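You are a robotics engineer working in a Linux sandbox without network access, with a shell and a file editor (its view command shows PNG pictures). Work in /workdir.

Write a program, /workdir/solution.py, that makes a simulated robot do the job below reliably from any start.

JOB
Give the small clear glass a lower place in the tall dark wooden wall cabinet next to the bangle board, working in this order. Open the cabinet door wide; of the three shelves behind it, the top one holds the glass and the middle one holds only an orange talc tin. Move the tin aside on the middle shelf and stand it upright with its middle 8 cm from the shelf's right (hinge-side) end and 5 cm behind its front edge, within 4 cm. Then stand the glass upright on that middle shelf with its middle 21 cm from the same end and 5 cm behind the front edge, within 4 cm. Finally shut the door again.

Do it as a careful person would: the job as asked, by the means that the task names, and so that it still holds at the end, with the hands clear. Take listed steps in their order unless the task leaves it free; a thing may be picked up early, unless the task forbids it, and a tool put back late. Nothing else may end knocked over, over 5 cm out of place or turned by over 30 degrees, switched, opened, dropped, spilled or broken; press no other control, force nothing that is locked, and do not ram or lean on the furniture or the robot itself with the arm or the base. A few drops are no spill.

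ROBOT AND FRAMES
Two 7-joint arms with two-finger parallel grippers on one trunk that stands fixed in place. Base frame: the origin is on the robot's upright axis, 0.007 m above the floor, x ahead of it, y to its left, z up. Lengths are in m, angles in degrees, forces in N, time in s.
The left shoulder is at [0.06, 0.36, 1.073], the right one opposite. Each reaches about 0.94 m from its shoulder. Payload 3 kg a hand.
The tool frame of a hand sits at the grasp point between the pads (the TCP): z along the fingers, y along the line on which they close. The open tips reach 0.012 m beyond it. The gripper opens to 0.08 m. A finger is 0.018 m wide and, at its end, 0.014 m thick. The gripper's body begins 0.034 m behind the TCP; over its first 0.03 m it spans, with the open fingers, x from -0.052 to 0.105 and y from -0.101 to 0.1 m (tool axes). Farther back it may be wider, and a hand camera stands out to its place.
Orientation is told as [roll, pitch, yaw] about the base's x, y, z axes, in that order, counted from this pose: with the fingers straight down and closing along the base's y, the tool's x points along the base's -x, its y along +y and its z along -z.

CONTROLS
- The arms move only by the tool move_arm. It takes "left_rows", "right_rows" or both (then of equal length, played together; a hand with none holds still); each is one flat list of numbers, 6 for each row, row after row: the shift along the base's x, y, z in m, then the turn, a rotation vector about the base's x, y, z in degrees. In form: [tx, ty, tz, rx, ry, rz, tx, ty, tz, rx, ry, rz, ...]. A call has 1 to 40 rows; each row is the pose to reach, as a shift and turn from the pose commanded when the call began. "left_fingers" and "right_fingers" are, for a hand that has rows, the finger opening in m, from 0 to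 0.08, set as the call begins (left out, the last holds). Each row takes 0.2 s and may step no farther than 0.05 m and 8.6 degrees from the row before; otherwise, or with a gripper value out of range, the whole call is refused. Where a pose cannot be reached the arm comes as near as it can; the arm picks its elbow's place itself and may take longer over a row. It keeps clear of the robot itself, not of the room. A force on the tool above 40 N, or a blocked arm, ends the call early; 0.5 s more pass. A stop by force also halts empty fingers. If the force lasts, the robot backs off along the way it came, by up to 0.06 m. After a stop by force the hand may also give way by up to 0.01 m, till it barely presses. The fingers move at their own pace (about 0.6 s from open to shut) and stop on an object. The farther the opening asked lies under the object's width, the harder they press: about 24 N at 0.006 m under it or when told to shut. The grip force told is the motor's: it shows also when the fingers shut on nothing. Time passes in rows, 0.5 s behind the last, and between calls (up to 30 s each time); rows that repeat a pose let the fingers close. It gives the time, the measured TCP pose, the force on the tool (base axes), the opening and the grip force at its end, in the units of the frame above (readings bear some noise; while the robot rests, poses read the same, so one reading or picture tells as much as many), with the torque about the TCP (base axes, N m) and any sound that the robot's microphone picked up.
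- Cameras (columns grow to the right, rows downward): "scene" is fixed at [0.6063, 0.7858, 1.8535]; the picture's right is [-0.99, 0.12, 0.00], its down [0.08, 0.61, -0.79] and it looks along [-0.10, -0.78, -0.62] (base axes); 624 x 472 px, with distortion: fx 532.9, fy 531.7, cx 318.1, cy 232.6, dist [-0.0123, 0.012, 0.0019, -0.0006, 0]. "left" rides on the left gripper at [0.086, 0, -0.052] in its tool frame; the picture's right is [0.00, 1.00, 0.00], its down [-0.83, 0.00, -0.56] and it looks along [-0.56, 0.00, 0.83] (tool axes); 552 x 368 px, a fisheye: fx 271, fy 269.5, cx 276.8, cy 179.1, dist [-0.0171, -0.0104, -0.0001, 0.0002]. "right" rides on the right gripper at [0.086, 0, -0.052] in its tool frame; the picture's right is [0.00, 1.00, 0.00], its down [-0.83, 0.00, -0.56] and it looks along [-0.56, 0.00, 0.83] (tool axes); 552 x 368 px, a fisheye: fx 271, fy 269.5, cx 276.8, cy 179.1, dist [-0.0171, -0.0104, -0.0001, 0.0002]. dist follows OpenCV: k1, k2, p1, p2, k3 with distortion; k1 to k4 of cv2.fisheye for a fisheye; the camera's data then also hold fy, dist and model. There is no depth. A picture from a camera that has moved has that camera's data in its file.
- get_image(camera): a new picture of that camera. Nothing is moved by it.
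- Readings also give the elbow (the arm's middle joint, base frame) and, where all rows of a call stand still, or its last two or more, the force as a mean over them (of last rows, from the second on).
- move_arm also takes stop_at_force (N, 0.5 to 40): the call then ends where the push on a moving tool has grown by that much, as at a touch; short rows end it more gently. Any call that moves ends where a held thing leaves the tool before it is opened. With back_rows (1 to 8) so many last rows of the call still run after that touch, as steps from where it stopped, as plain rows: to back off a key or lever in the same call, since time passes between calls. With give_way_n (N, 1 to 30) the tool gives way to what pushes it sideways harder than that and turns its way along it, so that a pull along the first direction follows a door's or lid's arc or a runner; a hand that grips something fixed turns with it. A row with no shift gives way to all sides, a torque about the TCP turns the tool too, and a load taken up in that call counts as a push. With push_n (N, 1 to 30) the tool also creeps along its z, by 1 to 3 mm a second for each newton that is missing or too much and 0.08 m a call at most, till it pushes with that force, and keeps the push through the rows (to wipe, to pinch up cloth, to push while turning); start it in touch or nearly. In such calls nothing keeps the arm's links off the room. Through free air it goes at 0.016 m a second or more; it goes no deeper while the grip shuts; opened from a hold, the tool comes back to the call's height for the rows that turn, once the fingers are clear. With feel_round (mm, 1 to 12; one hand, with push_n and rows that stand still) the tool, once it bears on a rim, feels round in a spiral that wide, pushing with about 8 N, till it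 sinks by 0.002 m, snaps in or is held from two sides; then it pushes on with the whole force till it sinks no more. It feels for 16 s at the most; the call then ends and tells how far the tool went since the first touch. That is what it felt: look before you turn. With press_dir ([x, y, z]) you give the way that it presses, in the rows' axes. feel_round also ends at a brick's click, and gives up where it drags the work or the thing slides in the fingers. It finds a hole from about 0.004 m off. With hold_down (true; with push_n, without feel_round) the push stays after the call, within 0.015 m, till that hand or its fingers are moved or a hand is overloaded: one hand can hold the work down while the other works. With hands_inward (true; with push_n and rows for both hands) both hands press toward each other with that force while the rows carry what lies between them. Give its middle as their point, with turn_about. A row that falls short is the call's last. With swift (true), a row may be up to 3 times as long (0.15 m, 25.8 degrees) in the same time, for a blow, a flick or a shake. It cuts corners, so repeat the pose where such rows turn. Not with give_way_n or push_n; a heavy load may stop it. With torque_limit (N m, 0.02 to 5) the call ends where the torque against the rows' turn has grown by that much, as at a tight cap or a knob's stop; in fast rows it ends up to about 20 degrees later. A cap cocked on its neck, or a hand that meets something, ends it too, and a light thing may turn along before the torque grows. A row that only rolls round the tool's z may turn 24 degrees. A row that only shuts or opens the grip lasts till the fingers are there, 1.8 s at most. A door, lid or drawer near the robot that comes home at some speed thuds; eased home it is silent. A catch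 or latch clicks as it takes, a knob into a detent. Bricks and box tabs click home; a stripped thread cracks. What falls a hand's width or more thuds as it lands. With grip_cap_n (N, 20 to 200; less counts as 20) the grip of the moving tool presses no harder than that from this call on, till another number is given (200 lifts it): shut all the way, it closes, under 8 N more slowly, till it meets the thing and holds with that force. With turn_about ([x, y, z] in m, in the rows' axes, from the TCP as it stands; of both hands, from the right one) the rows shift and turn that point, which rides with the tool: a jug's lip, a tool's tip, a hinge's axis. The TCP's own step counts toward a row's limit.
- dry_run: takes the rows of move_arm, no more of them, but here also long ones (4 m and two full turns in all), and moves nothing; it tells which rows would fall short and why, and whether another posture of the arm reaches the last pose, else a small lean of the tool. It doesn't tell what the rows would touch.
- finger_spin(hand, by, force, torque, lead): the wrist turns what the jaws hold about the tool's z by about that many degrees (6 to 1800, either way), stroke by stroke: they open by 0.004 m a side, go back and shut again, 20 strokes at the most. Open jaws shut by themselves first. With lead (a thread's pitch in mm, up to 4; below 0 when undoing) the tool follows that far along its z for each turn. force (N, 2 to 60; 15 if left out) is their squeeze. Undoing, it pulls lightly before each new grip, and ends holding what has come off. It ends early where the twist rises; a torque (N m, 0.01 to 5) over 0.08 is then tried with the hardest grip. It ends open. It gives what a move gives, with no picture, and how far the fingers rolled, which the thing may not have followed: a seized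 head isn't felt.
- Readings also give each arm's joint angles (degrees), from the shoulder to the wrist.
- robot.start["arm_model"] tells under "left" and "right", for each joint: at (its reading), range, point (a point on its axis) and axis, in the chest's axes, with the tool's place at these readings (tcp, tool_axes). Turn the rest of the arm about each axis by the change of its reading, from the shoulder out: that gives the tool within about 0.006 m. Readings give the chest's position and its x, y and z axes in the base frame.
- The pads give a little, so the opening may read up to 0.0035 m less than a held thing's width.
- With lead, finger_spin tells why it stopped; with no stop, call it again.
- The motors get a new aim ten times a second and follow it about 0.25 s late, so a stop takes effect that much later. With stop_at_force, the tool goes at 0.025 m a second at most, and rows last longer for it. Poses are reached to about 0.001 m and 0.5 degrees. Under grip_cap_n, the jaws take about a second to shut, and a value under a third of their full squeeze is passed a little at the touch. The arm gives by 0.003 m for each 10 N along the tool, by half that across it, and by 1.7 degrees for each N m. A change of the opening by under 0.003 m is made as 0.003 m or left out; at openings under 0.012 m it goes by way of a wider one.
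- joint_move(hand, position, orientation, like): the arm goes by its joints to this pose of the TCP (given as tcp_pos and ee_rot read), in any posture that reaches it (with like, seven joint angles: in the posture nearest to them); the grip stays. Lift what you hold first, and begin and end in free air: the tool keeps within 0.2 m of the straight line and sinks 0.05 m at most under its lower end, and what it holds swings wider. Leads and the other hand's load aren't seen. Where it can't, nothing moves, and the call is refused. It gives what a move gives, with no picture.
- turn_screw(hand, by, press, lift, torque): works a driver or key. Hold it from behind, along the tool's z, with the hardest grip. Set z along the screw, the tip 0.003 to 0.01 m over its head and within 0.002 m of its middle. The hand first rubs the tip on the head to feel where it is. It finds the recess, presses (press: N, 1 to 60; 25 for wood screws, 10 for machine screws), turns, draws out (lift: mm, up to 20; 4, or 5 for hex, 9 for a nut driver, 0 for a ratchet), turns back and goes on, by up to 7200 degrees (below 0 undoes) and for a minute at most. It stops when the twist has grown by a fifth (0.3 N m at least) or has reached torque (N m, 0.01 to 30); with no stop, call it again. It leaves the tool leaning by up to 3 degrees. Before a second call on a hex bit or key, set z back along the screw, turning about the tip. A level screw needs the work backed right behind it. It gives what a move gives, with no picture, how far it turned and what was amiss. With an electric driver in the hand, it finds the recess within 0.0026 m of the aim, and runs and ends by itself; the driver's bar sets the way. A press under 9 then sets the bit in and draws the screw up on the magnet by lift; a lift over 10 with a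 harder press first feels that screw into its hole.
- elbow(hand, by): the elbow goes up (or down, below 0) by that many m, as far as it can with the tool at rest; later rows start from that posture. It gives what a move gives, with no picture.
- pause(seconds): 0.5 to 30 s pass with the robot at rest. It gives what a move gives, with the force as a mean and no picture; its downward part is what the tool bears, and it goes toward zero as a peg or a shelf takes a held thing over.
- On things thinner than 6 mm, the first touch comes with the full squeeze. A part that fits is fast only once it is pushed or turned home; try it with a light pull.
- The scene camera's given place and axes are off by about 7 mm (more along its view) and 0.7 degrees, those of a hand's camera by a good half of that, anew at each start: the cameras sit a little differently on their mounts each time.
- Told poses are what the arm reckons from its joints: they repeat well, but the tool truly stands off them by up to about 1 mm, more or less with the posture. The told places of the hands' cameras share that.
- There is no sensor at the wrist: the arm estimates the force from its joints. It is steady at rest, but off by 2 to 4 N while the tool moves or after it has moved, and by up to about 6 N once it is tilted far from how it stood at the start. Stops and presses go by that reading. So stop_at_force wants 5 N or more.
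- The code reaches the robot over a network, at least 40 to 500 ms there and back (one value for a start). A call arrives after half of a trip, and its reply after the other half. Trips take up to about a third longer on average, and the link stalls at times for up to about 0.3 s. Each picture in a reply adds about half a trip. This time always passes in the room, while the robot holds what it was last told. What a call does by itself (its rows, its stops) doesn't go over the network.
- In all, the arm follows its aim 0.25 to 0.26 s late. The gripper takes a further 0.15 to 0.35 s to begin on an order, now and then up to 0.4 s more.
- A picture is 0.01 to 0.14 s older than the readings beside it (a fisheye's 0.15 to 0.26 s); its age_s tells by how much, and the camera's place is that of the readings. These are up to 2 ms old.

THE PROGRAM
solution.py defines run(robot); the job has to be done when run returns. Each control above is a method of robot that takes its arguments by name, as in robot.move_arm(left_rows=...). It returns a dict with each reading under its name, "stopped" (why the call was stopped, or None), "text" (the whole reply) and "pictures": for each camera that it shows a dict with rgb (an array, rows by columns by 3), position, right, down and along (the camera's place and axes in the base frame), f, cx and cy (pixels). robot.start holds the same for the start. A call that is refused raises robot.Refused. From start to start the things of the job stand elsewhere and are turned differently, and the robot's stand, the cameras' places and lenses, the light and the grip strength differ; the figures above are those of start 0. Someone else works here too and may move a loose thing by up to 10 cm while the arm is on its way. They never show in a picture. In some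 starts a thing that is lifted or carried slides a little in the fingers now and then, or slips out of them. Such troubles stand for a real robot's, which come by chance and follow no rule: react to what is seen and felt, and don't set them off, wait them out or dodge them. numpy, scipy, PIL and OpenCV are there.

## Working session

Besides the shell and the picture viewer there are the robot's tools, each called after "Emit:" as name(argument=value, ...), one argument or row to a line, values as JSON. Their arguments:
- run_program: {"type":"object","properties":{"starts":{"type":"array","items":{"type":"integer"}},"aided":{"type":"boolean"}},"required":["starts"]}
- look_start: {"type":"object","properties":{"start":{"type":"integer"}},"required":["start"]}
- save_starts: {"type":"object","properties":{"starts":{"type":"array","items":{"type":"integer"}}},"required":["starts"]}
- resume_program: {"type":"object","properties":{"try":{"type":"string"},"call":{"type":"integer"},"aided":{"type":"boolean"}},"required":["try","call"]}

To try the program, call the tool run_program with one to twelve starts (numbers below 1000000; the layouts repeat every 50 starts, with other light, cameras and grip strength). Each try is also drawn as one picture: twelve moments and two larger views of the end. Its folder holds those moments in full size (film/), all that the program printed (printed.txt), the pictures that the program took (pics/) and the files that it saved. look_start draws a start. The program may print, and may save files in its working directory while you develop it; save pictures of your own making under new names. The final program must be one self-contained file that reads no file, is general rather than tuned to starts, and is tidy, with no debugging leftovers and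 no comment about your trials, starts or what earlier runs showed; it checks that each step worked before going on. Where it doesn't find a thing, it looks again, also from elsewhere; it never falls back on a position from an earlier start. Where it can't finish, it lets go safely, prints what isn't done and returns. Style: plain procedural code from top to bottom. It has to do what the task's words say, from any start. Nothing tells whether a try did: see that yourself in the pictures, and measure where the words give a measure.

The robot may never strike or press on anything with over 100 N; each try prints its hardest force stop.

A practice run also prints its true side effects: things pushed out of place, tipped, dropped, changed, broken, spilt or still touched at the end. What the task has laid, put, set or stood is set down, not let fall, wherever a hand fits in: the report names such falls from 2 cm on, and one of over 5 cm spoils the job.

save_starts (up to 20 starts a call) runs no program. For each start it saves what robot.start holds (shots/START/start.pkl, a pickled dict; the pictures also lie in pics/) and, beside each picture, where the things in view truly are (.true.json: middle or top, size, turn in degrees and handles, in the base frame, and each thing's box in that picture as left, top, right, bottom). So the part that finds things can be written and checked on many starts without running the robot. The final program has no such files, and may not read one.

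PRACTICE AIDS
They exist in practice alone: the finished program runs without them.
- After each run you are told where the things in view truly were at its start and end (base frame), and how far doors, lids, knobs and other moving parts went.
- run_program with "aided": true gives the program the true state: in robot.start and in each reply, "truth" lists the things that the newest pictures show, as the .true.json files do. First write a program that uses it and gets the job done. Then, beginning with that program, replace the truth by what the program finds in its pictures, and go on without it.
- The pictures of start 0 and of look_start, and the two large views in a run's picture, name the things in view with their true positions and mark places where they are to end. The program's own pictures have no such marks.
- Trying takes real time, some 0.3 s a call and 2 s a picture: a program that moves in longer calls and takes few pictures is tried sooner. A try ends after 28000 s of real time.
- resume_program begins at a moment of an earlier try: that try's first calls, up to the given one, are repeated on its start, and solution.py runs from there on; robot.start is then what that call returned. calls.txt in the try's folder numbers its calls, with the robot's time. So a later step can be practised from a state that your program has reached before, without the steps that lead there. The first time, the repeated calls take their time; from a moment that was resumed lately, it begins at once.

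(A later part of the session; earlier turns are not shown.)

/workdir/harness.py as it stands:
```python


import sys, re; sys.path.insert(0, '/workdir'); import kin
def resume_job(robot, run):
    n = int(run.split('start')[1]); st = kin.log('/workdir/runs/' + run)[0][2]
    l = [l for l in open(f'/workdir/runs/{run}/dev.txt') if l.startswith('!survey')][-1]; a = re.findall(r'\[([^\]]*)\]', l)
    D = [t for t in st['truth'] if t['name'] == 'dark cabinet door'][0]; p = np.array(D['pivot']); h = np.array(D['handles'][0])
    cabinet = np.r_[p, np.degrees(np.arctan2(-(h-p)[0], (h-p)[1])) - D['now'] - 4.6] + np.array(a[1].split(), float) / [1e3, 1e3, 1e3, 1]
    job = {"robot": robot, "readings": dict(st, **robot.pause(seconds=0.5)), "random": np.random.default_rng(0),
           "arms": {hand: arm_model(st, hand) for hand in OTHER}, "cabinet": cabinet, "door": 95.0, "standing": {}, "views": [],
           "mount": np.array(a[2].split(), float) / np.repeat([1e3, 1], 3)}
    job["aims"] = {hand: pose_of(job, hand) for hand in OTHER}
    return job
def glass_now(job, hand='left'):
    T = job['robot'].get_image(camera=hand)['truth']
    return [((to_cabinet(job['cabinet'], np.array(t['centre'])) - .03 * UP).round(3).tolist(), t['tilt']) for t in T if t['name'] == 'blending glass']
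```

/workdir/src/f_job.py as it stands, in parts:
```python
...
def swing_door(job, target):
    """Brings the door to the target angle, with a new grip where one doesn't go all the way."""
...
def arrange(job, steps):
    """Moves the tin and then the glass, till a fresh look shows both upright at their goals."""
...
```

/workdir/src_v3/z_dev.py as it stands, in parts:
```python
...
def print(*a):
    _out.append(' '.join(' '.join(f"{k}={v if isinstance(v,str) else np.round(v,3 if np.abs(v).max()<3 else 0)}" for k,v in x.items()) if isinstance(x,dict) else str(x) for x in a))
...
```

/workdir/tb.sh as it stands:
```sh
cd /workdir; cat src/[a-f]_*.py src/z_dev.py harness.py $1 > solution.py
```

```bash
cd /workdir && python ev.py 'runs/020_start1[34]'; python ev.py 'runs/020_start24'; for s in 13 14 24; do echo == $s; grep -n -B6 -A1 '^!carry glass' runs/020_start$s/dev.txt | cut -c1-170 | sed -n 8,18p; done; head -5 runs/020_start13/calls.txt
```

```text
020_start13 BAD [-1 12  0] [  32 -140  370] can [0.064 0.247] 0 sl [2.015, 2.0, 1.088, 1.089, -0.865, -0.865] 152:slide tin [  0.   6. -11.] tilt5 203:jump glass [0.063 0.139 1.32 ]->[0.114 0.08  1.32 ] tilt0
020_start14 BAD [-1 -1  0] [   9 -134  370] can [0.056 0.246] 0 sl [1.81, 1.959, 1.086, -0.865, -0.865, -0.865] 164:jump glass [0.056 0.139 1.32 ]->[0.091 0.086 1.32 ] tilt0
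020_start24 BAD [-1  0  0] [  -6 -176  370] can [0.06  0.246] 0 sl [1.171, 1.882, 1.11, -0.892, -0.865, -0.865] 180:jump glass [0.059 0.139 1.32 ]->[0.076 0.044 1.32 ] tilt0
== 13
170-   173 move l 240.7 [0.5944, -0.0423, 1.483] [ -44   23  106   89  -96   57 -104] F [2.7, -1.2, -0.5] w 0.0799 0.0 [95.3] 
--
196-   194 join l 260.8 [0.6217, -0.0508, 1.2997] [ -39   24   94  106 -112   57  -80] F [2.9, -0.5, 0.0] w 0.0799 0.0 [95.3] 
197-   195 join l 262.1 [0.5945, -0.0414, 1.48] [ -44   24  107   90  -98   57 -103] F [2.6, -1.0, 0.5] w 0.0799 0.2 [95.3] 
198-   197 picture 25 [('c tin', [0.769, -0.15, 1.008], 0), ('glass', [0.756, -0.111, 1.345], 0)]
199-see first can [0.0635 0.246  1.32  ] 1.0 0.65 [-1.4 -0.6  0.7]
200-see second can [0.0625 0.32   1.32  ] 1.0 0.58 [-1.4 -0.   0.7]
201-see glass [0.064  0.1395 1.32  ] 1.0 0.59 [0.1 0.6 0.7]
202:!carry glass [0.064  0.1395 1.32  ] pitch=16.0 take=-0.519 slant=-3.0 put=-4.0 out=-37.0 down=5.0 out x=-0.041 out y=-0.0 down y=0.225 hand=left posture=[-19.  21.  7
203-   198 move l 271.5 [0.5946, -0.0416, 1.4794] [ -44   24  107   90  -98   57 -103] F [2.7, -1.0, 0.9] w 0.0799 0.1 [95.3] 
--
== 14
154-   158 move l 239.3 [0.6294, 0.0351, 1.4917] [ -69   13  115   91  -86   50 -103] F [-6.8, 1.5, -0.2] w 0.0801 0.1 [95.0] 
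--
171-   175 join l 259.4 [0.6512, 0.0015, 1.302] [ -45   13   89  106 -104   51  -77] F [-6.0, 0.6, -1.0] w 0.0801 0.1 [95.0] 
172-   176 join l 261.1 [0.6322, 0.0374, 1.497] [ -57   20  110   89  -91   56 -106] F [-6.2, 2.0, -0.1] w 0.0801 0.1 [95.0] 
173-   178 picture 28 [('c tin', [0.818, -0.058, 1.02], 0), ('glass', [0.828, -0.061, 1.358], 0), ('c tin', [0.811, 0.053, 1.783], 0), ('c tin', [0.813, -0.012, 1.783], 0
174-see first can [0.057 0.247 1.32 ] 1.0 0.64 [-0.1  0.6 -0.9]
175-see second can [0.056 0.321 1.32 ] 1.0 0.59 [ 0.4  0.6 -0.9]
176-see glass [0.0925 0.087  1.32  ] 1.0 0.57 [ 0.8  0.4 -0.9]
177:!carry glass [0.0925 0.087  1.32  ] pitch=12.0 take=-27.0 slant=0.566 put=-41.0 out=-17.0 down=-35.0 out x=-0.078 out y=0.037 down y=0.197 hand=left posture=[ -33.   
178-   179 join l 265.8 [0.6675, 0.0588, 1.3684] [ -55   26  104  102 -105   59  -92] F [-5.8, 1.1, -0.3] w 0.0801 0.1 [95.0] 
--
== 24
173-   175 move l 291.2 [0.5475, 0.0003, 1.4862] [ -80   20  137  100  -89   56 -102] F [-1.9, -0.7, 2.7] w 0.0801 0.1 [95.3] 
--
188-   190 join l 310.0 [0.5679, -0.0237, 1.3023] [ -65   20  119  117 -108   59  -77] F [-1.8, -1.5, 2.3] w 0.0801 0.0 [95.3] 
189-   191 join l 311.5 [0.5441, -0.0013, 1.4864] [ -68   25  130  100  -95   63 -101] F [-2.8, -0.9, 3.1] w 0.0801 0.1 [95.3] 
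190-   193 picture 28 [('c tin', [0.726, -0.111, 1.013], 0), ('glass', [0.718, -0.156, 1.35], 0)]
191-see first can [0.0575 0.319  1.32  ] 1.0 0.55 [-1.4 -0.2  0.9]
192-see second can [0.059  0.2455 1.32  ] 1.0 0.62 [-2.7  0.3  0.9]
193-see glass [0.0755 0.045  1.32  ] 1.0 0.63 [-0.8  1.2  0.9]
194:!carry glass [0.0755 0.045  1.32  ] pitch=8.0 take=-39.0 slant=-0.273 put=-28.0 out=-0.277 down=-6.0 out x=-0.035 out y=-0.01 down y=0.181 hand=left posture=[ -36.   
195-   194 join l 316.9 [0.5799, 0.0023, 1.3047] [ -59   30  116  118 -112   67  -81] F [-2.4, -1.4, 1.2] w 0.0801 0.1 [95.3] 
--
1 1.3 s move_arm
2 4.1 s move_arm
3 5.2 s pause
4 5.2 s get_image
5 6.4 s pause
```

```bash
cd /workdir && grep -n -B5 '^!carry glass \[0.11' runs/020_start13/dev.txt | cut -c1-120 | head -8; cat > t2.py <<'E'
def _run(robot):
    import glob
    # the earlier try whose readings at some call match this start
    runs = ['019_start7', '019_start11', '020_start13', '020_start14', '020_start24']
    def dist(r): return min(np.abs(np.array(x['left_joint angles']) - robot.start['left_joint angles']).max() for n, k, x in kin.log('/workdir/runs/' + r) if 'left_joint angles' in x)
    name = min(runs, key=dist); print('!!', name)
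    job = resume_job(robot, name)
    steps = {}
    try:
        arrange(job, steps); swing_door(job, 0.0); print("Done: ok")
    except (Unfinished, robot.Refused) as trouble:
        print("Not done", trouble)
E
sh tb.sh t2.py; sed -n 168,173p runs/019_start7/calls.txt;  sed -n 168,173p runs/019_start11/calls.txt
```

```text
219-   214 join l 288.5 [0.5941, -0.0463, 1.4844] [ -44   18  103   88  -91   56 -104] F [3.3, -1.8, 1.1] w 0.0799 0.1 [
220-   216 picture 30 [('c tin', [0.769, -0.15, 1.008], 0), ('glass', [0.799, -0.176, 1.345], 0)]
221-see first can [0.0635 0.2465 1.32  ] 1.0 0.57 [-1.4 -0.1  0.7]
222-see second can [0.0625 0.32   1.32  ] 1.0 0.55 [-1.4 -0.   0.7]
223-see glass [0.1145 0.08   1.32  ] 1.0 0.6 [-0.1  0.4  0.7]
224:!carry glass [0.1145 0.08   1.32  ] pitch=15.0 take=-24.0 slant=-1.077 put=-4.0 out=1.133 down=-20.0 out x=-0.052 ou
--
230-   222 join l 298.3 [0.5964, -0.0408, 1.4755] [ -49   20  107   91  -94   52 -102] F [3.1, -1.4, 0.6] w 0.0799 0.0 [
168 240.1 s get_image
169 241.7 s move_arm
170 242.9 s pause
171 243.0 s get_image
172 244.6 s joint_move
173 245.9 s joint_move
168 248.6 s get_image
169 250.3 s move_arm
170 251.4 s pause
171 251.6 s get_image
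172 253.3 s joint_move
173 254.7 s joint_move
```

Emit:
resume_program(
  try="020_start14",
  call=176,
  aided=true,
)

```text
start 14: the program ran to its end; ended at 504 s after 134 calls; force stops 0; side effects: none; picture: runs/028_start14/film.png
truly, at the start (base frame, m): dark cabinet door middle [0.747, 0.07, 1.12], turned to 0.0 degrees (shut 0.0, open 110.0); necklace card middle [0.717, 0.409, 1.25], turned -89.0 degrees; earring card middle [0.717, 0.409, 1.52], turned -89.0 degrees; hair clip card middle [0.713, 0.589, 1.25], turned -89.0 degrees; necklace card middle [0.713, 0.589, 1.52], turned -89.0 degrees; necklace card middle [0.717, 0.409, 0.95], turned -89.0 degrees; bangle middle [0.915, -0.576, 1.283], turned -89.0 degrees; bangle middle [0.946, -0.436, 1.453], turned -89.0 degrees; earring card middle [0.951, -0.295, 1.135], turned -89.0 degrees; turntable switch middle [0.639, -0.373, 0.884], slid to -0.0 (shut 0.0, open 0.002); bangle middle [0.915, -0.576, 1.453], turned -89.0 degrees; turntable plate middle [0.747, -0.37, 0.898], turned to -0.0 degrees (shut 0.0, open 360.0)
truly, at the end (base frame, m): dark cabinet door middle [0.747, 0.07, 1.12], turned to -0.0 degrees (shut 0.0, open 110.0); earring card middle [0.717, 0.409, 1.52], turned -89.0 degrees; soap box middle [0.799, 0.229, 1.725], turned -85.0 degrees; soap box middle [0.8, 0.131, 1.74], turned 3.0 degrees; necklace card middle [0.717, 0.409, 1.25], turned -89.0 degrees; soap box middle [0.845, 0.132, 1.74], turned 131.0 degrees; talc tin middle [0.811, 0.053, 1.783], turned -89.0 degrees; talc tin middle [0.813, -0.012, 1.783], turned -88.0 degrees; talc tin middle [0.869, 0.054, 1.783], turned -93.0 degrees; talc tin middle [0.809, -0.075, 1.783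], turned -88.0 degrees
truly, parts that move: dark cabinet door turns from 0 (shut) to 110 (open) degrees: 0 at the start, 0 to 95.2 on the way, -0 at the end; turntable switch slides from 0 (shut) to 2 (open) mm: -0 at the start, -0 to -0 on the way, -0 at the end; turntable plate turns from 0 (shut) to 360 (open) degrees: -0 at the start, -0 to -0 on the way, -0 at the end
!! 020_start14
Done: ok
```

```bash
cd /workdir && cut -c1-250 runs/028_start14/dev.txt | grep -v 'join ' | sed -E "s/\('c tin'[^)]*\),? ?//g" | head -70
```

```text
!! 020_start14
   5 picture 0 []
see tin [0.084 0.089 0.95 ] 1.0 0.62 [ 1.7 -0.7 -0.4]
   9 picture 1 [('glass', [0.828, -0.061, 1.358], 0), ]
see first can [0.058 0.247 1.32 ] 1.0 1.0 [ 0.2  0.7 -0.9]
see second can [0.056 0.321 1.32 ] 1.0 0.58 [ 0.1  0.6 -0.9]
see glass [0.093 0.087 1.32 ] 1.0 0.6 [ 1.2  0.5 -0.9]
!carry glass [0.093 0.087 1.32 ] pitch=16.0 take=-27.0 slant=0.696 put=7.0 out=-25.0 down=10.0 out x=-0.045 out y=0.034 down y=0.211 hand=left posture=[  28.   13.   -2.   92.  -24.    1. -155.] slack=0.142 merit=8.0
!draw [0.093 0.087 1.32 ] take=-22.0 turn=30.0 early=0.037 x=0.06 y=0.139 away=-13.0 side=0.0 pitch=13.0 ahead=0.004 sweep=0.007 hand=left posture=[-109.  -12.  132.   95.  -22.    1. -149.] slack=0.386 merit=10.0
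   10 move l 297.8 [0.6295, 0.0386, 1.4913] [ -85    9  126   92  -80   44 -105] F [-5.8, 3.1, -0.9] w 0.0801 0.0 [95.0] 
!landed left [ -93.    2.  128.   93.  -61.   29. -120.] [ -80.8    2.9  116.3   92.4  -61.8   30.1 -119.5]
replay 0.3859280270465677
   15 picture 2 [('glass', [0.828, -0.061, 1.358], 0), ]
see glass [0.094 0.086 1.32 ] 1.0 0.45 [ 1.7  0.  -0.9]
   16 move l 309.8 [0.8273, -0.0518, 1.3914] [-136  -44  150   47   16   17 -176] F [-5.6, 2.4, -1.5] w 0.0801 0.1 [95.0] 
   18 picture 3 [('glass', [0.828, -0.061, 1.358], 0), ]
   19 move l 312.7 [0.8265, -0.0517, 1.3736] [-133  -43  147   52   20   13 -179] F [-5.2, 2.3, -1.1] w 0.0801 0.1 [95.0] 
   21 picture 4 [('glass', [0.828, -0.061, 1.358], 0), ]
   22 move l 316.9 [0.8265, -0.052, 1.3734] [-133  -43  147   52   20   13 -178] F [-4.1, 0.6, -1.6] w 0.0542 19.1 [95.0] 
   23 move l 318.4 [0.8265, -0.052, 1.3734] [-133  -43  147   52   20   13 -178] F [-4.1, 0.6, -1.8] w 0.0542 18.8 [95.0] 
   24 move l 319.9 [0.8265, -0.0521, 1.3734] [-133  -43  147   52   20   13 -178] F [-4.1, 0.5, -1.8] w 0.0542 19.1 [95.0] 
   26 picture 5 [('glass', [0.831, -0.054, 1.358], 0), ]
   27 move l 323.6 [0.7911, -0.0387, 1.3732] [-123  -33  140   71   18    6 -177] F [-6.0, 2.3, -1.4] w 0.0542 18.4 [95.0] 
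   29 picture 6 [('glass', [0.796, -0.04, 1.358], 0), ]
   30 move l 327.4 [0.7899, -0.0101, 1.3738] [-105  -52  100   67   11   27 -138] F [-6.1, 1.3, -0.2] w 0.0542 19.3 [95.0] 
   32 picture 7 [('glass', [0.795, -0.01, 1.358], 0), ]
   33 move l 330.8 [0.7899, -0.0101, 1.3738] [-105  -52  100   67   11   27 -138] F [-6.2, 1.2, 0.1] w 0.0801 0.0 [95.0] 
   34 move l 332.0 [0.7905, -0.01, 1.3912] [-107  -51  100   63   11   30 -139] F [-5.9, 0.9, -1.6] w 0.0801 0.0 [95.0] 
   36 picture 8 [('glass', [0.795, -0.01, 1.358], 0), ]
   37 move l 337.2 [0.7023, 0.0097, 1.3915] [ -81  -25   98   98    4    3 -159] F [-5.6, 2.0, -0.6] w 0.0801 0.2 [95.0] 
   39 picture 9 [('glass', [0.795, -0.01, 1.358], 0), ]
   44 picture 10 []
see tin [0.084 0.089 0.95 ] 1.0 0.52 [ 1.6 -0.2 -0.4]
   48 picture 11 [('glass', [0.795, -0.01, 1.358], 0), ]
see first can [0.06  0.249 1.32 ] 1.0 0.62 [ 1.2  1.7 -0.9]
see second can [0.057 0.322 1.32 ] 1.0 0.56 [ 1.1  1.7 -0.9]
see glass [0.062 0.139 1.32 ] 1.0 0.63 [ 1.6  0.8 -0.9]
!carry glass [0.062 0.139 1.32 ] pitch=16.0 take=-0.414 slant=-12.0 put=1.954 out=9.0 down=6.0 out x=-0.071 out y=0.028 down y=0.197 hand=left posture=[ -73.  -32.   87.  100.  -13.   13. -132.] slack=1.171 merit=19.0
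   49 move l 359.5 [0.6336, 0.0409, 1.491] [ -61  -36   70   98    5   17 -151] F [-5.1, 1.7, -1.1] w 0.0801 0.0 [95.0] 
replay 1.1706571194472981
   52 picture 12 [('glass', [0.795, -0.01, 1.358], 0), ]
see glass [0.062 0.139 1.32 ] 1.0 0.72 [ 2.1  0.8 -0.9]
   53 move l 364.8 [0.7214, 0.0059, 1.3689] [ -86  -31   98   91  -15   15 -132] F [-6.6, 2.5, -1.2] w 0.0801 0.1 [95.0] 
   55 picture 13 [('glass', [0.795, -0.01, 1.358], 0), ]
see glass [0.062 0.139 1.32 ] 1.0 0.44 [ 2.1  1.3 -0.9]
   56 move l 368.2 [0.7468, 0.0009, 1.3689] [ -96  -33  106   85  -13   16 -134] F [-4.8, 1.7, -0.8] w 0.0801 0.0 [95.0] 
   58 picture 14 [('glass', [0.795, -0.01, 1.358], 0), ]
see glass [0.061 0.139 1.32 ] 1.0 0.46 [ 1.1  1.3 -0.9]
   59 move l 372.3 [0.7931, -0.009, 1.3693] [-111  -38  118   70   -7   20 -138] F [-6.1, 0.9, -0.1] w 0.0801 0.1 [95.0] 
   61 picture 15 [('glass', [0.795, -0.01, 1.358], 0), ]
   62 move l 376.4 [0.7931, -0.0087, 1.3696] [-111  -38  118   70   -7   20 -138] F [-6.1, 1.1, -0.3] w 0.0537 26.6 [95.0] 
   63 move l 378.1 [0.7936, -0.0091, 1.3869] [-113  -38  119   66   -6   23 -140] F [-5.6, 2.2, -2.2] w 0.0537 26.8 [95.0] 
   65 picture 16 [('glass', [0.795, -0.01, 1.375], 0), ]
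   66 move l 382.4 [0.6609, 0.0162, 1.3872] [ -68  -35   81   98  -20   26 -122] F [-4.3, 1.9, 0.0] w 0.0537 27.0 [95.0] 
   68 picture 17 [('glass', [0.663, 0.016, 1.376], 0), ]
   69 move l 390.2 [0.6601, 0.0452, 1.0354] [-77 -70  95 127 -15 -13 -92] F [-6.9, 2.0, -0.4] w 0.0537 26.9 [95.0] 
   71 picture 18 [('glass', [0.662, 0.045, 1.024], 0)]
   72 move l 394.9 [0.813, 0.0721, 1.0177] [-107  -72  104   98  -19  -16  -92] F [-7.1, 2.0, 0.1] w 0.0537 26.8 [95.0] 
   74 picture 19 [('glass', [0.815, 0.072, 1.006], 0)]
   75 move l 399.4 [0.8127, 0.0722, 0.9996] [-107  -75  104   98  -18  -17  -91] F [-5.4, 0.2, -0.1] w 0.0537 26.3 [95.0] ["stopped in row 11 (left hand): the force on the tool changed by as much as was asked; the commanded pose now lies on the row's
   76 move l 401.3 [0.8127, 0.0722, 0.9996] [-107  -75  104   98  -18  -17  -91] F [-5.6, 0.1, -0.3] w 0.0797 0.1 [95.0] 
   78 picture 20 [('glass', [0.814, 0.072, 0.988], 0)]
   79 move l 405.1 [0.7031, 0.066, 1.0172] [-87 -74  97 121 -18 -22 -89] F [-5.1, 1.0, -1.0] w 0.0797 0.1 [95.0] 
   81 picture 21 [('glass', [0.814, 0.072, 0.988], 0)]
   87 picture 22 [('glass', [0.814, 0.072, 0.988], 0)]
see tin [0.084 0.089 0.95 ] 1.0 0.64 [ 1.6 -0.2 -0.4]
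   90 picture 23 [('glass', [0.814, 0.072, 0.988], 0)]
see glass [0.083 0.221 0.95 ] 1.0 0.42 [ 1.8  1.2 -0.9]
swing from=95.0 to=0.0 flip=0.705 pitch=36.0 skew0=-5.0 skew1=-19.0 skew2=13.0 hand=right posture=[  -9.  -44.   -4.  156.   50.   87. -114.] slack=2.126 merit=28.0
!swing from=95.0 to=0.0 flip=0.705 pitch=36.0 skew0=-5.0 skew1=-19.0 skew2=13.0 hand=right posture=[  -9.  -44.   -4.  156.   50.   87. -114.] slack=2.126 merit=28.0
```

Emit:
resume_program(
  try="020_start13",
  call=214,
  aided=true,
)

```text
start 13: the program ran to its end; ended at 1097 s after 429 calls; force stops 0; side effects: none; picture: runs/029_start13/film.png
truly, at the start (base frame, m): dark cabinet door middle [0.638, -0.024, 1.107], turned to 20.6 degrees (shut 0.0, open 110.0); talc tin middle [0.776, -0.032, 1.008], turned -97.0 degrees; dark cabinet middle shelf top [0.83, -0.039, 0.945], turned -97.0 degrees; blending glass middle [0.756, -0.111, 1.345], turned -97.0 degrees; necklace card middle [0.735, 0.315, 1.238], turned -97.0 degrees; hair clip card middle [0.756, 0.494, 1.238], turned -97.0 degrees; earring card middle [0.735, 0.315, 1.508], turned -97.0 degrees; necklace card middle [0.756, 0.494, 1.508], turned -97.0 degrees; body spray can middle [0.778, 0.069, 1.4], turned -98.0 degrees; necklace card middle [0.757, 0.697, 1.378], turned -97.0 degrees; necklace card middle [0.765, 0.695, 1.234], turned -97.0 degrees; necklace card middle [0.735, 0.315, 0.938], turned -97.0 degrees; body spray can middle [0.77, -0.004, 1.4], turned -94.0 degrees
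truly, at the end (base frame, m): dark cabinet door middle [0.716, -0.025, 1.107], turned to 0.0 degrees (shut 0.0, open 110.0); earring card middle [0.735, 0.315, 1.508], turned -97.0 degrees; necklace card middle [0.735, 0.315, 1.238], turned -97.0 degrees; talc tin middle [0.777, -0.051, 1.77], turned -97.0 degrees; talc tin middle [0.77, -0.115, 1.77], turned -96.0 degrees; talc tin middle [0.757, -0.178, 1.77], turned -96.0 degrees
truly, parts that move: dark cabinet door turns from 0 (shut) to 110 (open) degrees: 20.6 at the start, -0 to 107.6 on the way, 0 at the end; turntable switch slides from 0 (shut) to 2 (open) mm: -0 at the start, -0 to -0 on the way, -0 at the end; turntable plate turns from 0 (shut) to 360 (open) degrees: -0 at the start, -0 to -0 on the way, -0 at the end
!! 020_start13
Done: ok
```

Emit:
resume_program(
  try="020_start24",
  call=191,
  aided=true,
)

```text
start 24: the program ran to its end; ended at 658 s after 188 calls; force stops 0; side effects: none; picture: runs/030_start24/film.png
truly, at the start (base frame, m): dark cabinet door middle [0.625, 0.023, 1.113], turned to 10.4 degrees (shut 0.0, open 110.0); necklace card middle [0.66, 0.362, 1.243], turned -93.0 degrees; hair clip card middle [0.67, 0.542, 1.243], turned -93.0 degrees; earring card middle [0.66, 0.362, 1.513], turned -93.0 degrees; necklace card middle [0.66, 0.362, 0.943], turned -93.0 degrees; necklace card middle [0.657, 0.745, 1.383], turned -93.0 degrees; necklace card middle [0.665, 0.744, 1.239], turned -93.0 degrees
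truly, at the end (base frame, m): dark cabinet door middle [0.665, 0.022, 1.113], turned to -0.0 degrees (shut 0.0, open 110.0); earring card middle [0.66, 0.362, 1.513], turned -93.0 degrees; necklace card middle [0.66, 0.362, 1.243], turned -93.0 degrees
truly, parts that move: dark cabinet door turns from 0 (shut) to 110 (open) degrees: 10.4 at the start, -0 to 95.3 on the way, -0 at the end; turntable switch slides from 0 (shut) to 2 (open) mm: -0 at the start, -0 to -0 on the way, -0 at the end; turntable plate turns from 0 (shut) to 360 (open) degrees: -0 at the start, -0 to -0 on the way, -0 at the end
!! 020_start24
Done: ok
```

Emit:
resume_program(
  try="019_start7",
  call=170,
  aided=true,
)

```text
start 7: the program ran to its end; ended at 617 s after 208 calls; force stops 0; side effects: none; picture: runs/031_start7/film.png
truly, at the start (base frame, m): dark cabinet door middle [0.671, 0.11, 1.111], turned to 9.6 degrees (shut 0.0, open 110.0); talc tin middle [0.764, 0.109, 1.011], turned -91.0 degrees; blending glass middle [0.753, 0.03, 1.349], turned -91.0 degrees
truly, at the end (base frame, m): dark cabinet door middle [0.708, 0.111, 1.111], turned to -0.0 degrees (shut 0.0, open 110.0); earring card middle [0.689, 0.45, 1.511], turned -91.0 degrees; soap box middle [0.762, 0.17, 1.716], turned -89.0 degrees; necklace card middle [0.689, 0.45, 1.241], turned -91.0 degrees; talc tin middle [0.771, 0.091, 1.774], turned -91.0 degrees; talc tin middle [0.771, 0.026, 1.774], turned -90.0 degrees; talc tin middle [0.765, -0.037, 1.774], turned -90.0 degrees
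truly, parts that move: dark cabinet door turns from 0 (shut) to 110 (open) degrees: 9.6 at the start, -0 to 95.4 on the way, -0 at the end; turntable switch slides from 0 (shut) to 2 (open) mm: -0 at the start, -0 to -0 on the way, -0 at the end; turntable plate turns from 0 (shut) to 360 (open) degrees: -0 at the start, -0 to -0 on the way, -0 at the end
!! 019_start7
Done: ok
```

Emit:
resume_program(
  try="019_start11",
  call=170,
  aided=true,
)

```text
start 11: the program ran to its end; ended at 488 s after 135 calls; force stops 0; side effects: none; picture: runs/032_start11/film.png
truly, at the start (base frame, m): dark cabinet door middle [0.713, 0.175, 1.118], turned to 0.0 degrees (shut 0.0, open 110.0); bangle middle [0.926, -0.459, 1.281], turned -85.0 degrees; bangle middle [0.899, -0.18, 1.451], turned -85.0 degrees; bangle middle [0.961, -0.455, 1.281], turned -85.0 degrees; bangle middle [0.947, -0.316, 1.451], turned -85.0 degrees; bangle middle [0.934, -0.177, 1.281], turned -85.0 degrees; bangle middle [0.934, -0.177, 1.451], turned -85.0 degrees; turntable switch middle [0.636, -0.275, 0.882], slid to -0.0 (shut 0.0, open 0.002); earring card middle [0.969, -0.455, 1.133], turned -85.0 degrees; glass cleaner trigger middle [0.906, -0.491, 1.036], turned to -0.0 degrees (shut 0.0, open 20.0); earring card middle [0.942, -0.176, 1.133], turned -85.0 degrees
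truly, at the end (base frame, m): dark cabinet door middle [0.713, 0.175, 1.118], turned to -0.0 degrees (shut 0.0, open 110.0); earring card middle [0.658, 0.51, 1.518], turned -85.0 degrees; soap box middle [0.761, 0.239, 1.711], turned -82.0 degrees; soap box middle [0.753, 0.336, 1.723], turned -81.0 degrees; soap box middle [0.806, 0.243, 1.723], turned -86.0 degrees; necklace card middle [0.658, 0.51, 1.248], turned -85.0 degrees; talc tin middle [0.778, 0.162, 1.781], turned -85.0 degrees; talc tin middle [0.785, 0.097, 1.781], turned -84.0 degrees; talc tin middle [0.836, 0.167, 1.781], turned -89.0 degrees; talc tin middle [0.785, 0.034, 1.781], turned -84.0 degrees
truly, parts that move: dark cabinet door turns from 0 (shut) to 110 (open) degrees: 0 at the start, 0 to 94.4 on the way, -0 at the end; turntable switch slides from 0 (shut) to 2 (open) mm: -0 at the start, -0 to -0 on the way, -0 at the end; glass cleaner trigger turns from 0 (shut) to 20 (open) degrees: -0 at the start, -0 to -0 on the way, -0 at the end; turntable plate turns from 0 (shut) to 360 (open) degrees: -0 at the start, -0 to -0 on the way, -0 at the end
!! 019_start11
Done: ok
```

```bash
cd /workdir && for r in 029_start13 030_start24 031_start7 032_start11; do echo == $r; grep -E '^(!(carry|draw|unseen|REF|swing|swung)|replay)|stopped|reach' runs/$r/dev.txt | sed -E 's/(out|down)( [xy])?=\S+ //g' | cut -c1-250; done
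```

```text
== 029_start13
!carry glass [0.115 0.08  1.32 ] pitch=15.0 take=-24.0 slant=0.133 put=-50.0 hand=left posture=[ -14.   40.   73.   76.  -92.   28. -122.] slack=-2.0 merit=-36.0
!draw [0.115 0.08  1.32 ] take=-22.0 turn=7.0 early=0.646 x=0.061 y=0.127 away=-25.0 side=0.0 pitch=11.0 ahead=-0.01 sweep=0.007 hand=left posture=[  84.   14.  -56.   97.  -26.   -5. -143.] slack=0.214 merit=6.0
!swing from=95.0 to=108.0 flip=0.145 pitch=12.0 skew0=30.0 skew1=9.0 skew2=-10.0 hand=right posture=[-55. -23.  29. 147.  46. 126.  26.] slack=2.016 merit=28.0
replay 2.191709552122066
!swung 106.88427408562686 true 107.6
!draw [0.115 0.08  1.32 ] take=-10.0 turn=25.0 early=0.0 x=0.058 y=0.141 away=-15.0 side=1.0 pitch=25.0 ahead=0.007 sweep=0.0 hand=right posture=[ -81.  -65.   65.   97.   50.   45. -169.] slack=0.627 merit=13.0
!carry glass [0.115 0.08  1.32 ] pitch=16.0 take=-24.0 slant=0.681 put=-50.0 hand=left posture=[  47.   20.  -15.   83.  -17.    3. -157.] slack=-2.0 merit=-36.0
!draw [0.115 0.08  1.32 ] take=-25.0 turn=15.0 early=0.538 x=0.065 y=0.141 away=-17.0 side=0.0 pitch=11.0 ahead=-0.01 sweep=0.003 hand=left posture=[  33.   11.   -2.   91.  -59.   -2. -121.] slack=0.156 merit=6.0
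!draw [0.115 0.08  1.32 ] take=-10.0 turn=22.0 early=0.051 x=0.06 y=0.134 away=-8.0 side=1.0 pitch=24.0 ahead=0.006 sweep=0.0 hand=right posture=[ -71.  -44.   72.   99.   13.   34. -148.] slack=0.57 merit=13.0
replay 0.538595872982936
   122 move r 541.5 [0.7862, -0.144, 1.3798] [-102  -39   97   80   10   32 -148] F [-1.1, -0.7, -1.0] w 0.0043 19.2 [107.6] ["stopped in row 2 (right hand): the force on the tool changed by as much as was asked; the commanded pose now lies on the ro
!carry glass [0.115 0.077 1.32 ] pitch=16.0 take=-26.0 slant=1.8 put=-21.0 hand=left posture=[  41.   20.   -7.   83.  -16.    3. -161.] slack=-2.0 merit=-36.0
!draw [0.115 0.077 1.32 ] take=-23.0 turn=16.0 early=0.174 x=0.063 y=0.141 away=-8.0 side=0.0 pitch=10.0 ahead=-0.01 sweep=0.005 hand=left posture=[  65.   12.  -38.   93.  -48.   -5. -125.] slack=0.06 merit=5.0
!draw [0.115 0.077 1.32 ] take=-10.0 turn=27.0 early=0.027 x=0.063 y=0.135 away=-23.0 side=1.0 pitch=28.0 ahead=0.007 sweep=0.002 hand=right posture=[ -77.  -53.   70.   95.   33.   42. -161.] slack=0.561 merit=13.0
replay 0.5605855639311776
   181 move r 659.6 [0.7822, -0.1427, 1.3974] [-103  -46   90   74   27   41 -158] F [-0.4, -0.6, -1.7] w 0.0425 0.0 [107.6] ["stopped in row 7 (right hand): the force on the tool changed by as much as was asked; the commanded pose now lies on the ro
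!carry glass [0.114 0.078 1.32 ] pitch=16.0 take=-25.0 slant=0.283 put=-15.0 hand=left posture=[  35.   20.   -1.   82.  -28.    4. -152.] slack=-2.0 merit=-36.0
!draw [0.114 0.078 1.32 ] take=-21.0 turn=11.0 early=0.392 x=0.065 y=0.138 away=-10.0 side=0.0 pitch=11.0 ahead=-0.01 sweep=0.007 hand=left posture=[  53.   11.  -23.   90.  -61.    1. -115.] slack=0.162 merit=6.0
!draw [0.114 0.078 1.32 ] take=-9.0 turn=24.0 early=0.0 x=0.061 y=0.138 away=-15.0 side=1.0 pitch=28.0 ahead=0.006 sweep=0.004 hand=right posture=[ -78.  -56.   68.   96.   39.   44. -165.] slack=0.574 merit=12.0
replay 0.5740346100827879
   237 move r 771.5 [0.78, -0.1413, 1.397] [-103  -49   87   74   33   43 -161] F [-0.9, 0.9, -1.1] w 0.0455 0.1 [107.6] ["stopped in row 8 (right hand): the force on the tool changed by as much as was asked; the commanded pose now lies on the row's 
!carry glass [0.114 0.078 1.32 ] pitch=16.0 take=-25.0 slant=0.211 put=-41.0 hand=left posture=[  43.   20.  -10.   84.  -16.    3. -160.] slack=-2.0 merit=-36.0
!draw [0.114 0.078 1.32 ] take=-28.0 turn=25.0 early=0.357 x=0.058 y=0.145 away=-9.0 side=0.0 pitch=10.0 ahead=-0.01 sweep=-0.002 hand=left posture=[  47.    9.  -14.   98.  -17.   -7. -161.] slack=0.13 merit=6.0
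!draw [0.114 0.078 1.32 ] take=-22.0 turn=21.0 early=0.013 x=0.061 y=0.135 away=-22.0 side=0.0 pitch=14.0 ahead=0.006 sweep=0.007 hand=right posture=[ -71.  -45.   76.  100.  -17.   35. -117.] slack=0.542 merit=13.0
replay 0.5423304319414376
!carry glass [0.062 0.133 1.32 ] pitch=16.0 take=-1.649 slant=-2.212 put=0.974 hand=left posture=[  75.   10.  -39.   90.  -65.   27. -103.] slack=1.387 merit=20.0
replay 1.3869596957661605
   366 move l 987.7 [0.781, -0.0325, 0.9878] [  54   47  -34   81 -119   16  -30] F [0.4, -2.4, 1.4] w 0.0536 30.5 [107.6] ["stopped in row 12 (left hand): the force on the tool changed by as much as was asked; the commanded pose now lies on the row'
!swing from=107.0 to=0.0 flip=0.175 pitch=16.0 skew0=23.0 skew1=37.0 skew2=30.0 hand=right posture=[-41. -12.  11. 136.  32. 124.  25.] slack=1.522 merit=28.0
replay 1.5223139895682576
!swung 0.0 true 0.0
== 030_start24
!carry glass [0.077 0.045 1.32 ] pitch=14.0 take=-51.0 slant=5.0 put=10.0 hand=left posture=[ -36.   50.   94.   95.  -72.   15. -157.] slack=-0.992 merit=-9.0
!draw [0.077 0.045 1.32 ] take=-16.0 turn=37.0 early=0.026 x=0.058 y=0.14 away=0.0 side=1.0 pitch=21.0 ahead=0.005 sweep=0.034 hand=left posture=[  57.    1.  -21.   96.  -46.   22. -130.] slack=0.443 merit=8.0
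!carry glass [0.078 0.045 1.32 ] pitch=14.0 take=-52.0 slant=5.0 put=-1.298 hand=left posture=[ -35.   54.   97.   94.  -75.   19. -158.] slack=-0.995 merit=-9.0
!draw [0.078 0.045 1.32 ] take=-18.0 turn=33.0 early=0.104 x=0.058 y=0.127 away=-10.0 side=1.0 pitch=27.0 ahead=0.004 sweep=0.032 hand=left posture=[ 118.    9.  -86.   95.  -14.   23. -154.] slack=0.402 merit=8.0
replay 0.40152368472052374
!carry glass [0.058 0.126 1.32 ] pitch=17.0 take=-6.0 slant=1.103 put=-8.0 hand=left posture=[ 76.  -4. -34. 103. -76.  34. -98.] slack=1.155 merit=19.0
replay 1.15536046899409
   126 move l 545.3 [0.7305, 0.0201, 0.9937] [  52   32  -27   99 -145   21  -14] F [-2.1, 0.9, 5.1] w 0.0533 26.0 [95.2] ["stopped in row 11 (left hand): the force on the tool changed by as much as was asked; the commanded pose now lies on the row's
!swing from=95.0 to=0.0 flip=1.0 pitch=36.0 skew0=26.0 skew1=27.0 skew2=11.0 hand=right posture=[  -6.  -45.   -8.  155.   36.  106. -129.] slack=1.433 merit=28.0
replay 1.3870620781615532
   165 move r 622.6 [0.6285, 0.1948, 1.1064] [-77 -76  92  87  64  35  15] F [-1.6, -1.6, -1.3] w 0.012 39.3 [-0.0] ['heard: click', "stopped in row 15 (right hand): the force on the tool changed by as much as was asked; the commanded pose now lies o
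!swung 0.0 true -0.0
== 031_start7
!carry glass [0.072 0.055 1.32 ] pitch=15.0 take=-49.0 slant=5.0 put=10.0 hand=left posture=[ -45.   63.  104.   98.  -81.   26. -159.] slack=-0.236 merit=1.418
!draw [0.072 0.055 1.32 ] take=-11.0 turn=24.0 early=0.0 x=0.058 y=0.135 away=-2.407 side=1.0 pitch=21.0 ahead=0.007 sweep=0.03 hand=left posture=[  -0.   -1.   29.   98.  -45.   21. -130.] slack=0.558 merit=11.0
!carry glass [0.072 0.056 1.32 ] pitch=14.0 take=-48.0 slant=5.0 put=-13.0 hand=left posture=[ -45.   64.  105.   98.  -86.   25. -156.] slack=-0.144 merit=0.965
!draw [0.072 0.056 1.32 ] take=-40.0 turn=40.0 early=0.114 x=0.059 y=0.136 away=-10.0 side=0.0 pitch=11.0 ahead=-0.01 sweep=0.008 hand=left posture=[ 126.  -40.  -84.  100.  -81.    9. -138.] slack=0.479 merit=10.0
replay 0.4793480498558305
!carry glass [0.094 0.047 1.32 ] pitch=8.0 take=-48.0 slant=5.0 put=-40.0 hand=left posture=[-87. -17. 105.  94. 104.  32.  88.] slack=-1.285 merit=-15.0
!draw [0.094 0.047 1.32 ] take=-13.0 turn=22.0 early=0.016 x=0.058 y=0.118 away=-16.0 side=1.0 pitch=27.0 ahead=0.006 sweep=0.031 hand=left posture=[  30.   -0.   -1.   96.  -33.   26. -142.] slack=0.494 merit=9.0
replay 0.49434191371586167
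!carry glass [0.06  0.117 1.32 ] pitch=14.0 take=-11.0 slant=-6.0 put=6.0 hand=left posture=[ 51.  -6. -24. 107. -80.  15. -99.] slack=0.823 merit=18.0
replay 0.8231127998103672
   147 move l 511.7 [0.7734, 0.1091, 0.9908] [  38   31  -19  101 -128   31  -30] F [1.4, -0.6, 1.5] w 0.0532 25.4 [95.4] ["stopped in row 11 (left hand): the force on the tool changed by as much as was asked; the commanded pose now lies on the row's
!swing from=95.0 to=0.0 flip=0.823 pitch=37.0 skew0=13.0 skew1=10.0 skew2=14.0 hand=right posture=[  -7.  -45.    4.  155.   51.   94. -120.] slack=2.009 merit=28.0
replay 2.008733971499076
   184 move r 582.4 [0.6661, 0.2804, 1.1059] [-95 -79  94  56  59  43  24] F [-3.1, -3.5, -0.2] w 0.0119 39.4 [-0.0] ['heard: click', "stopped in row 15 (right hand): the force on the tool changed by as much as was asked; the commanded pose now lies 
!swung 0.0 true -0.0
== 032_start11
!carry glass [0.101 0.066 1.32 ] pitch=19.0 take=-37.0 slant=2.412 put=1.891 hand=left posture=[ -53.   49.  101.   96.  -84.   29. -142.] slack=-0.82 merit=-6.0
!draw [0.101 0.066 1.32 ] take=-11.0 turn=20.0 early=0.02 x=0.058 y=0.131 away=-19.0 side=1.0 pitch=24.0 ahead=0.005 sweep=0.015 hand=left posture=[  21.   -3.    3.   98.  -43.   27. -132.] slack=0.438 merit=9.0
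replay 0.43809010475429827
!carry glass [0.057 0.128 1.32 ] pitch=15.0 take=-4.0 slant=-6.0 put=-0.503 hand=left posture=[ 112.  -33.  -64.  109. -103.   55.  -98.] slack=1.112 merit=19.0
replay 1.0907017875214013
   78 move l 388.6 [0.7785, 0.1813, 0.9984] [ 140  -49 -114  111 -149   53  -62] F [0.1, 0.5, 3.1] w 0.0533 24.4 [94.3] ["stopped in row 11 (left hand): the force on the tool changed by as much as was asked; the commanded pose now lies on the row's l
!swing from=95.0 to=0.0 flip=0.668 pitch=26.0 skew0=11.0 skew1=5.0 skew2=27.0 hand=right posture=[ -21.  -30.   17.  147.   60.  103. -130.] slack=1.979 merit=28.0
replay 1.9038266638741845
   114 move r 459.2 [0.6468, 0.3345, 1.1125] [-96 -79 101  53  75  25   0] F [-3.7, -0.7, 0.8] w 0.012 24.6 [-0.0] ['heard: click', "stopped in row 10 (right hand): the force on the tool changed by as much as was asked; the commanded pose now lies on
!swung 0.0 true -0.0
```

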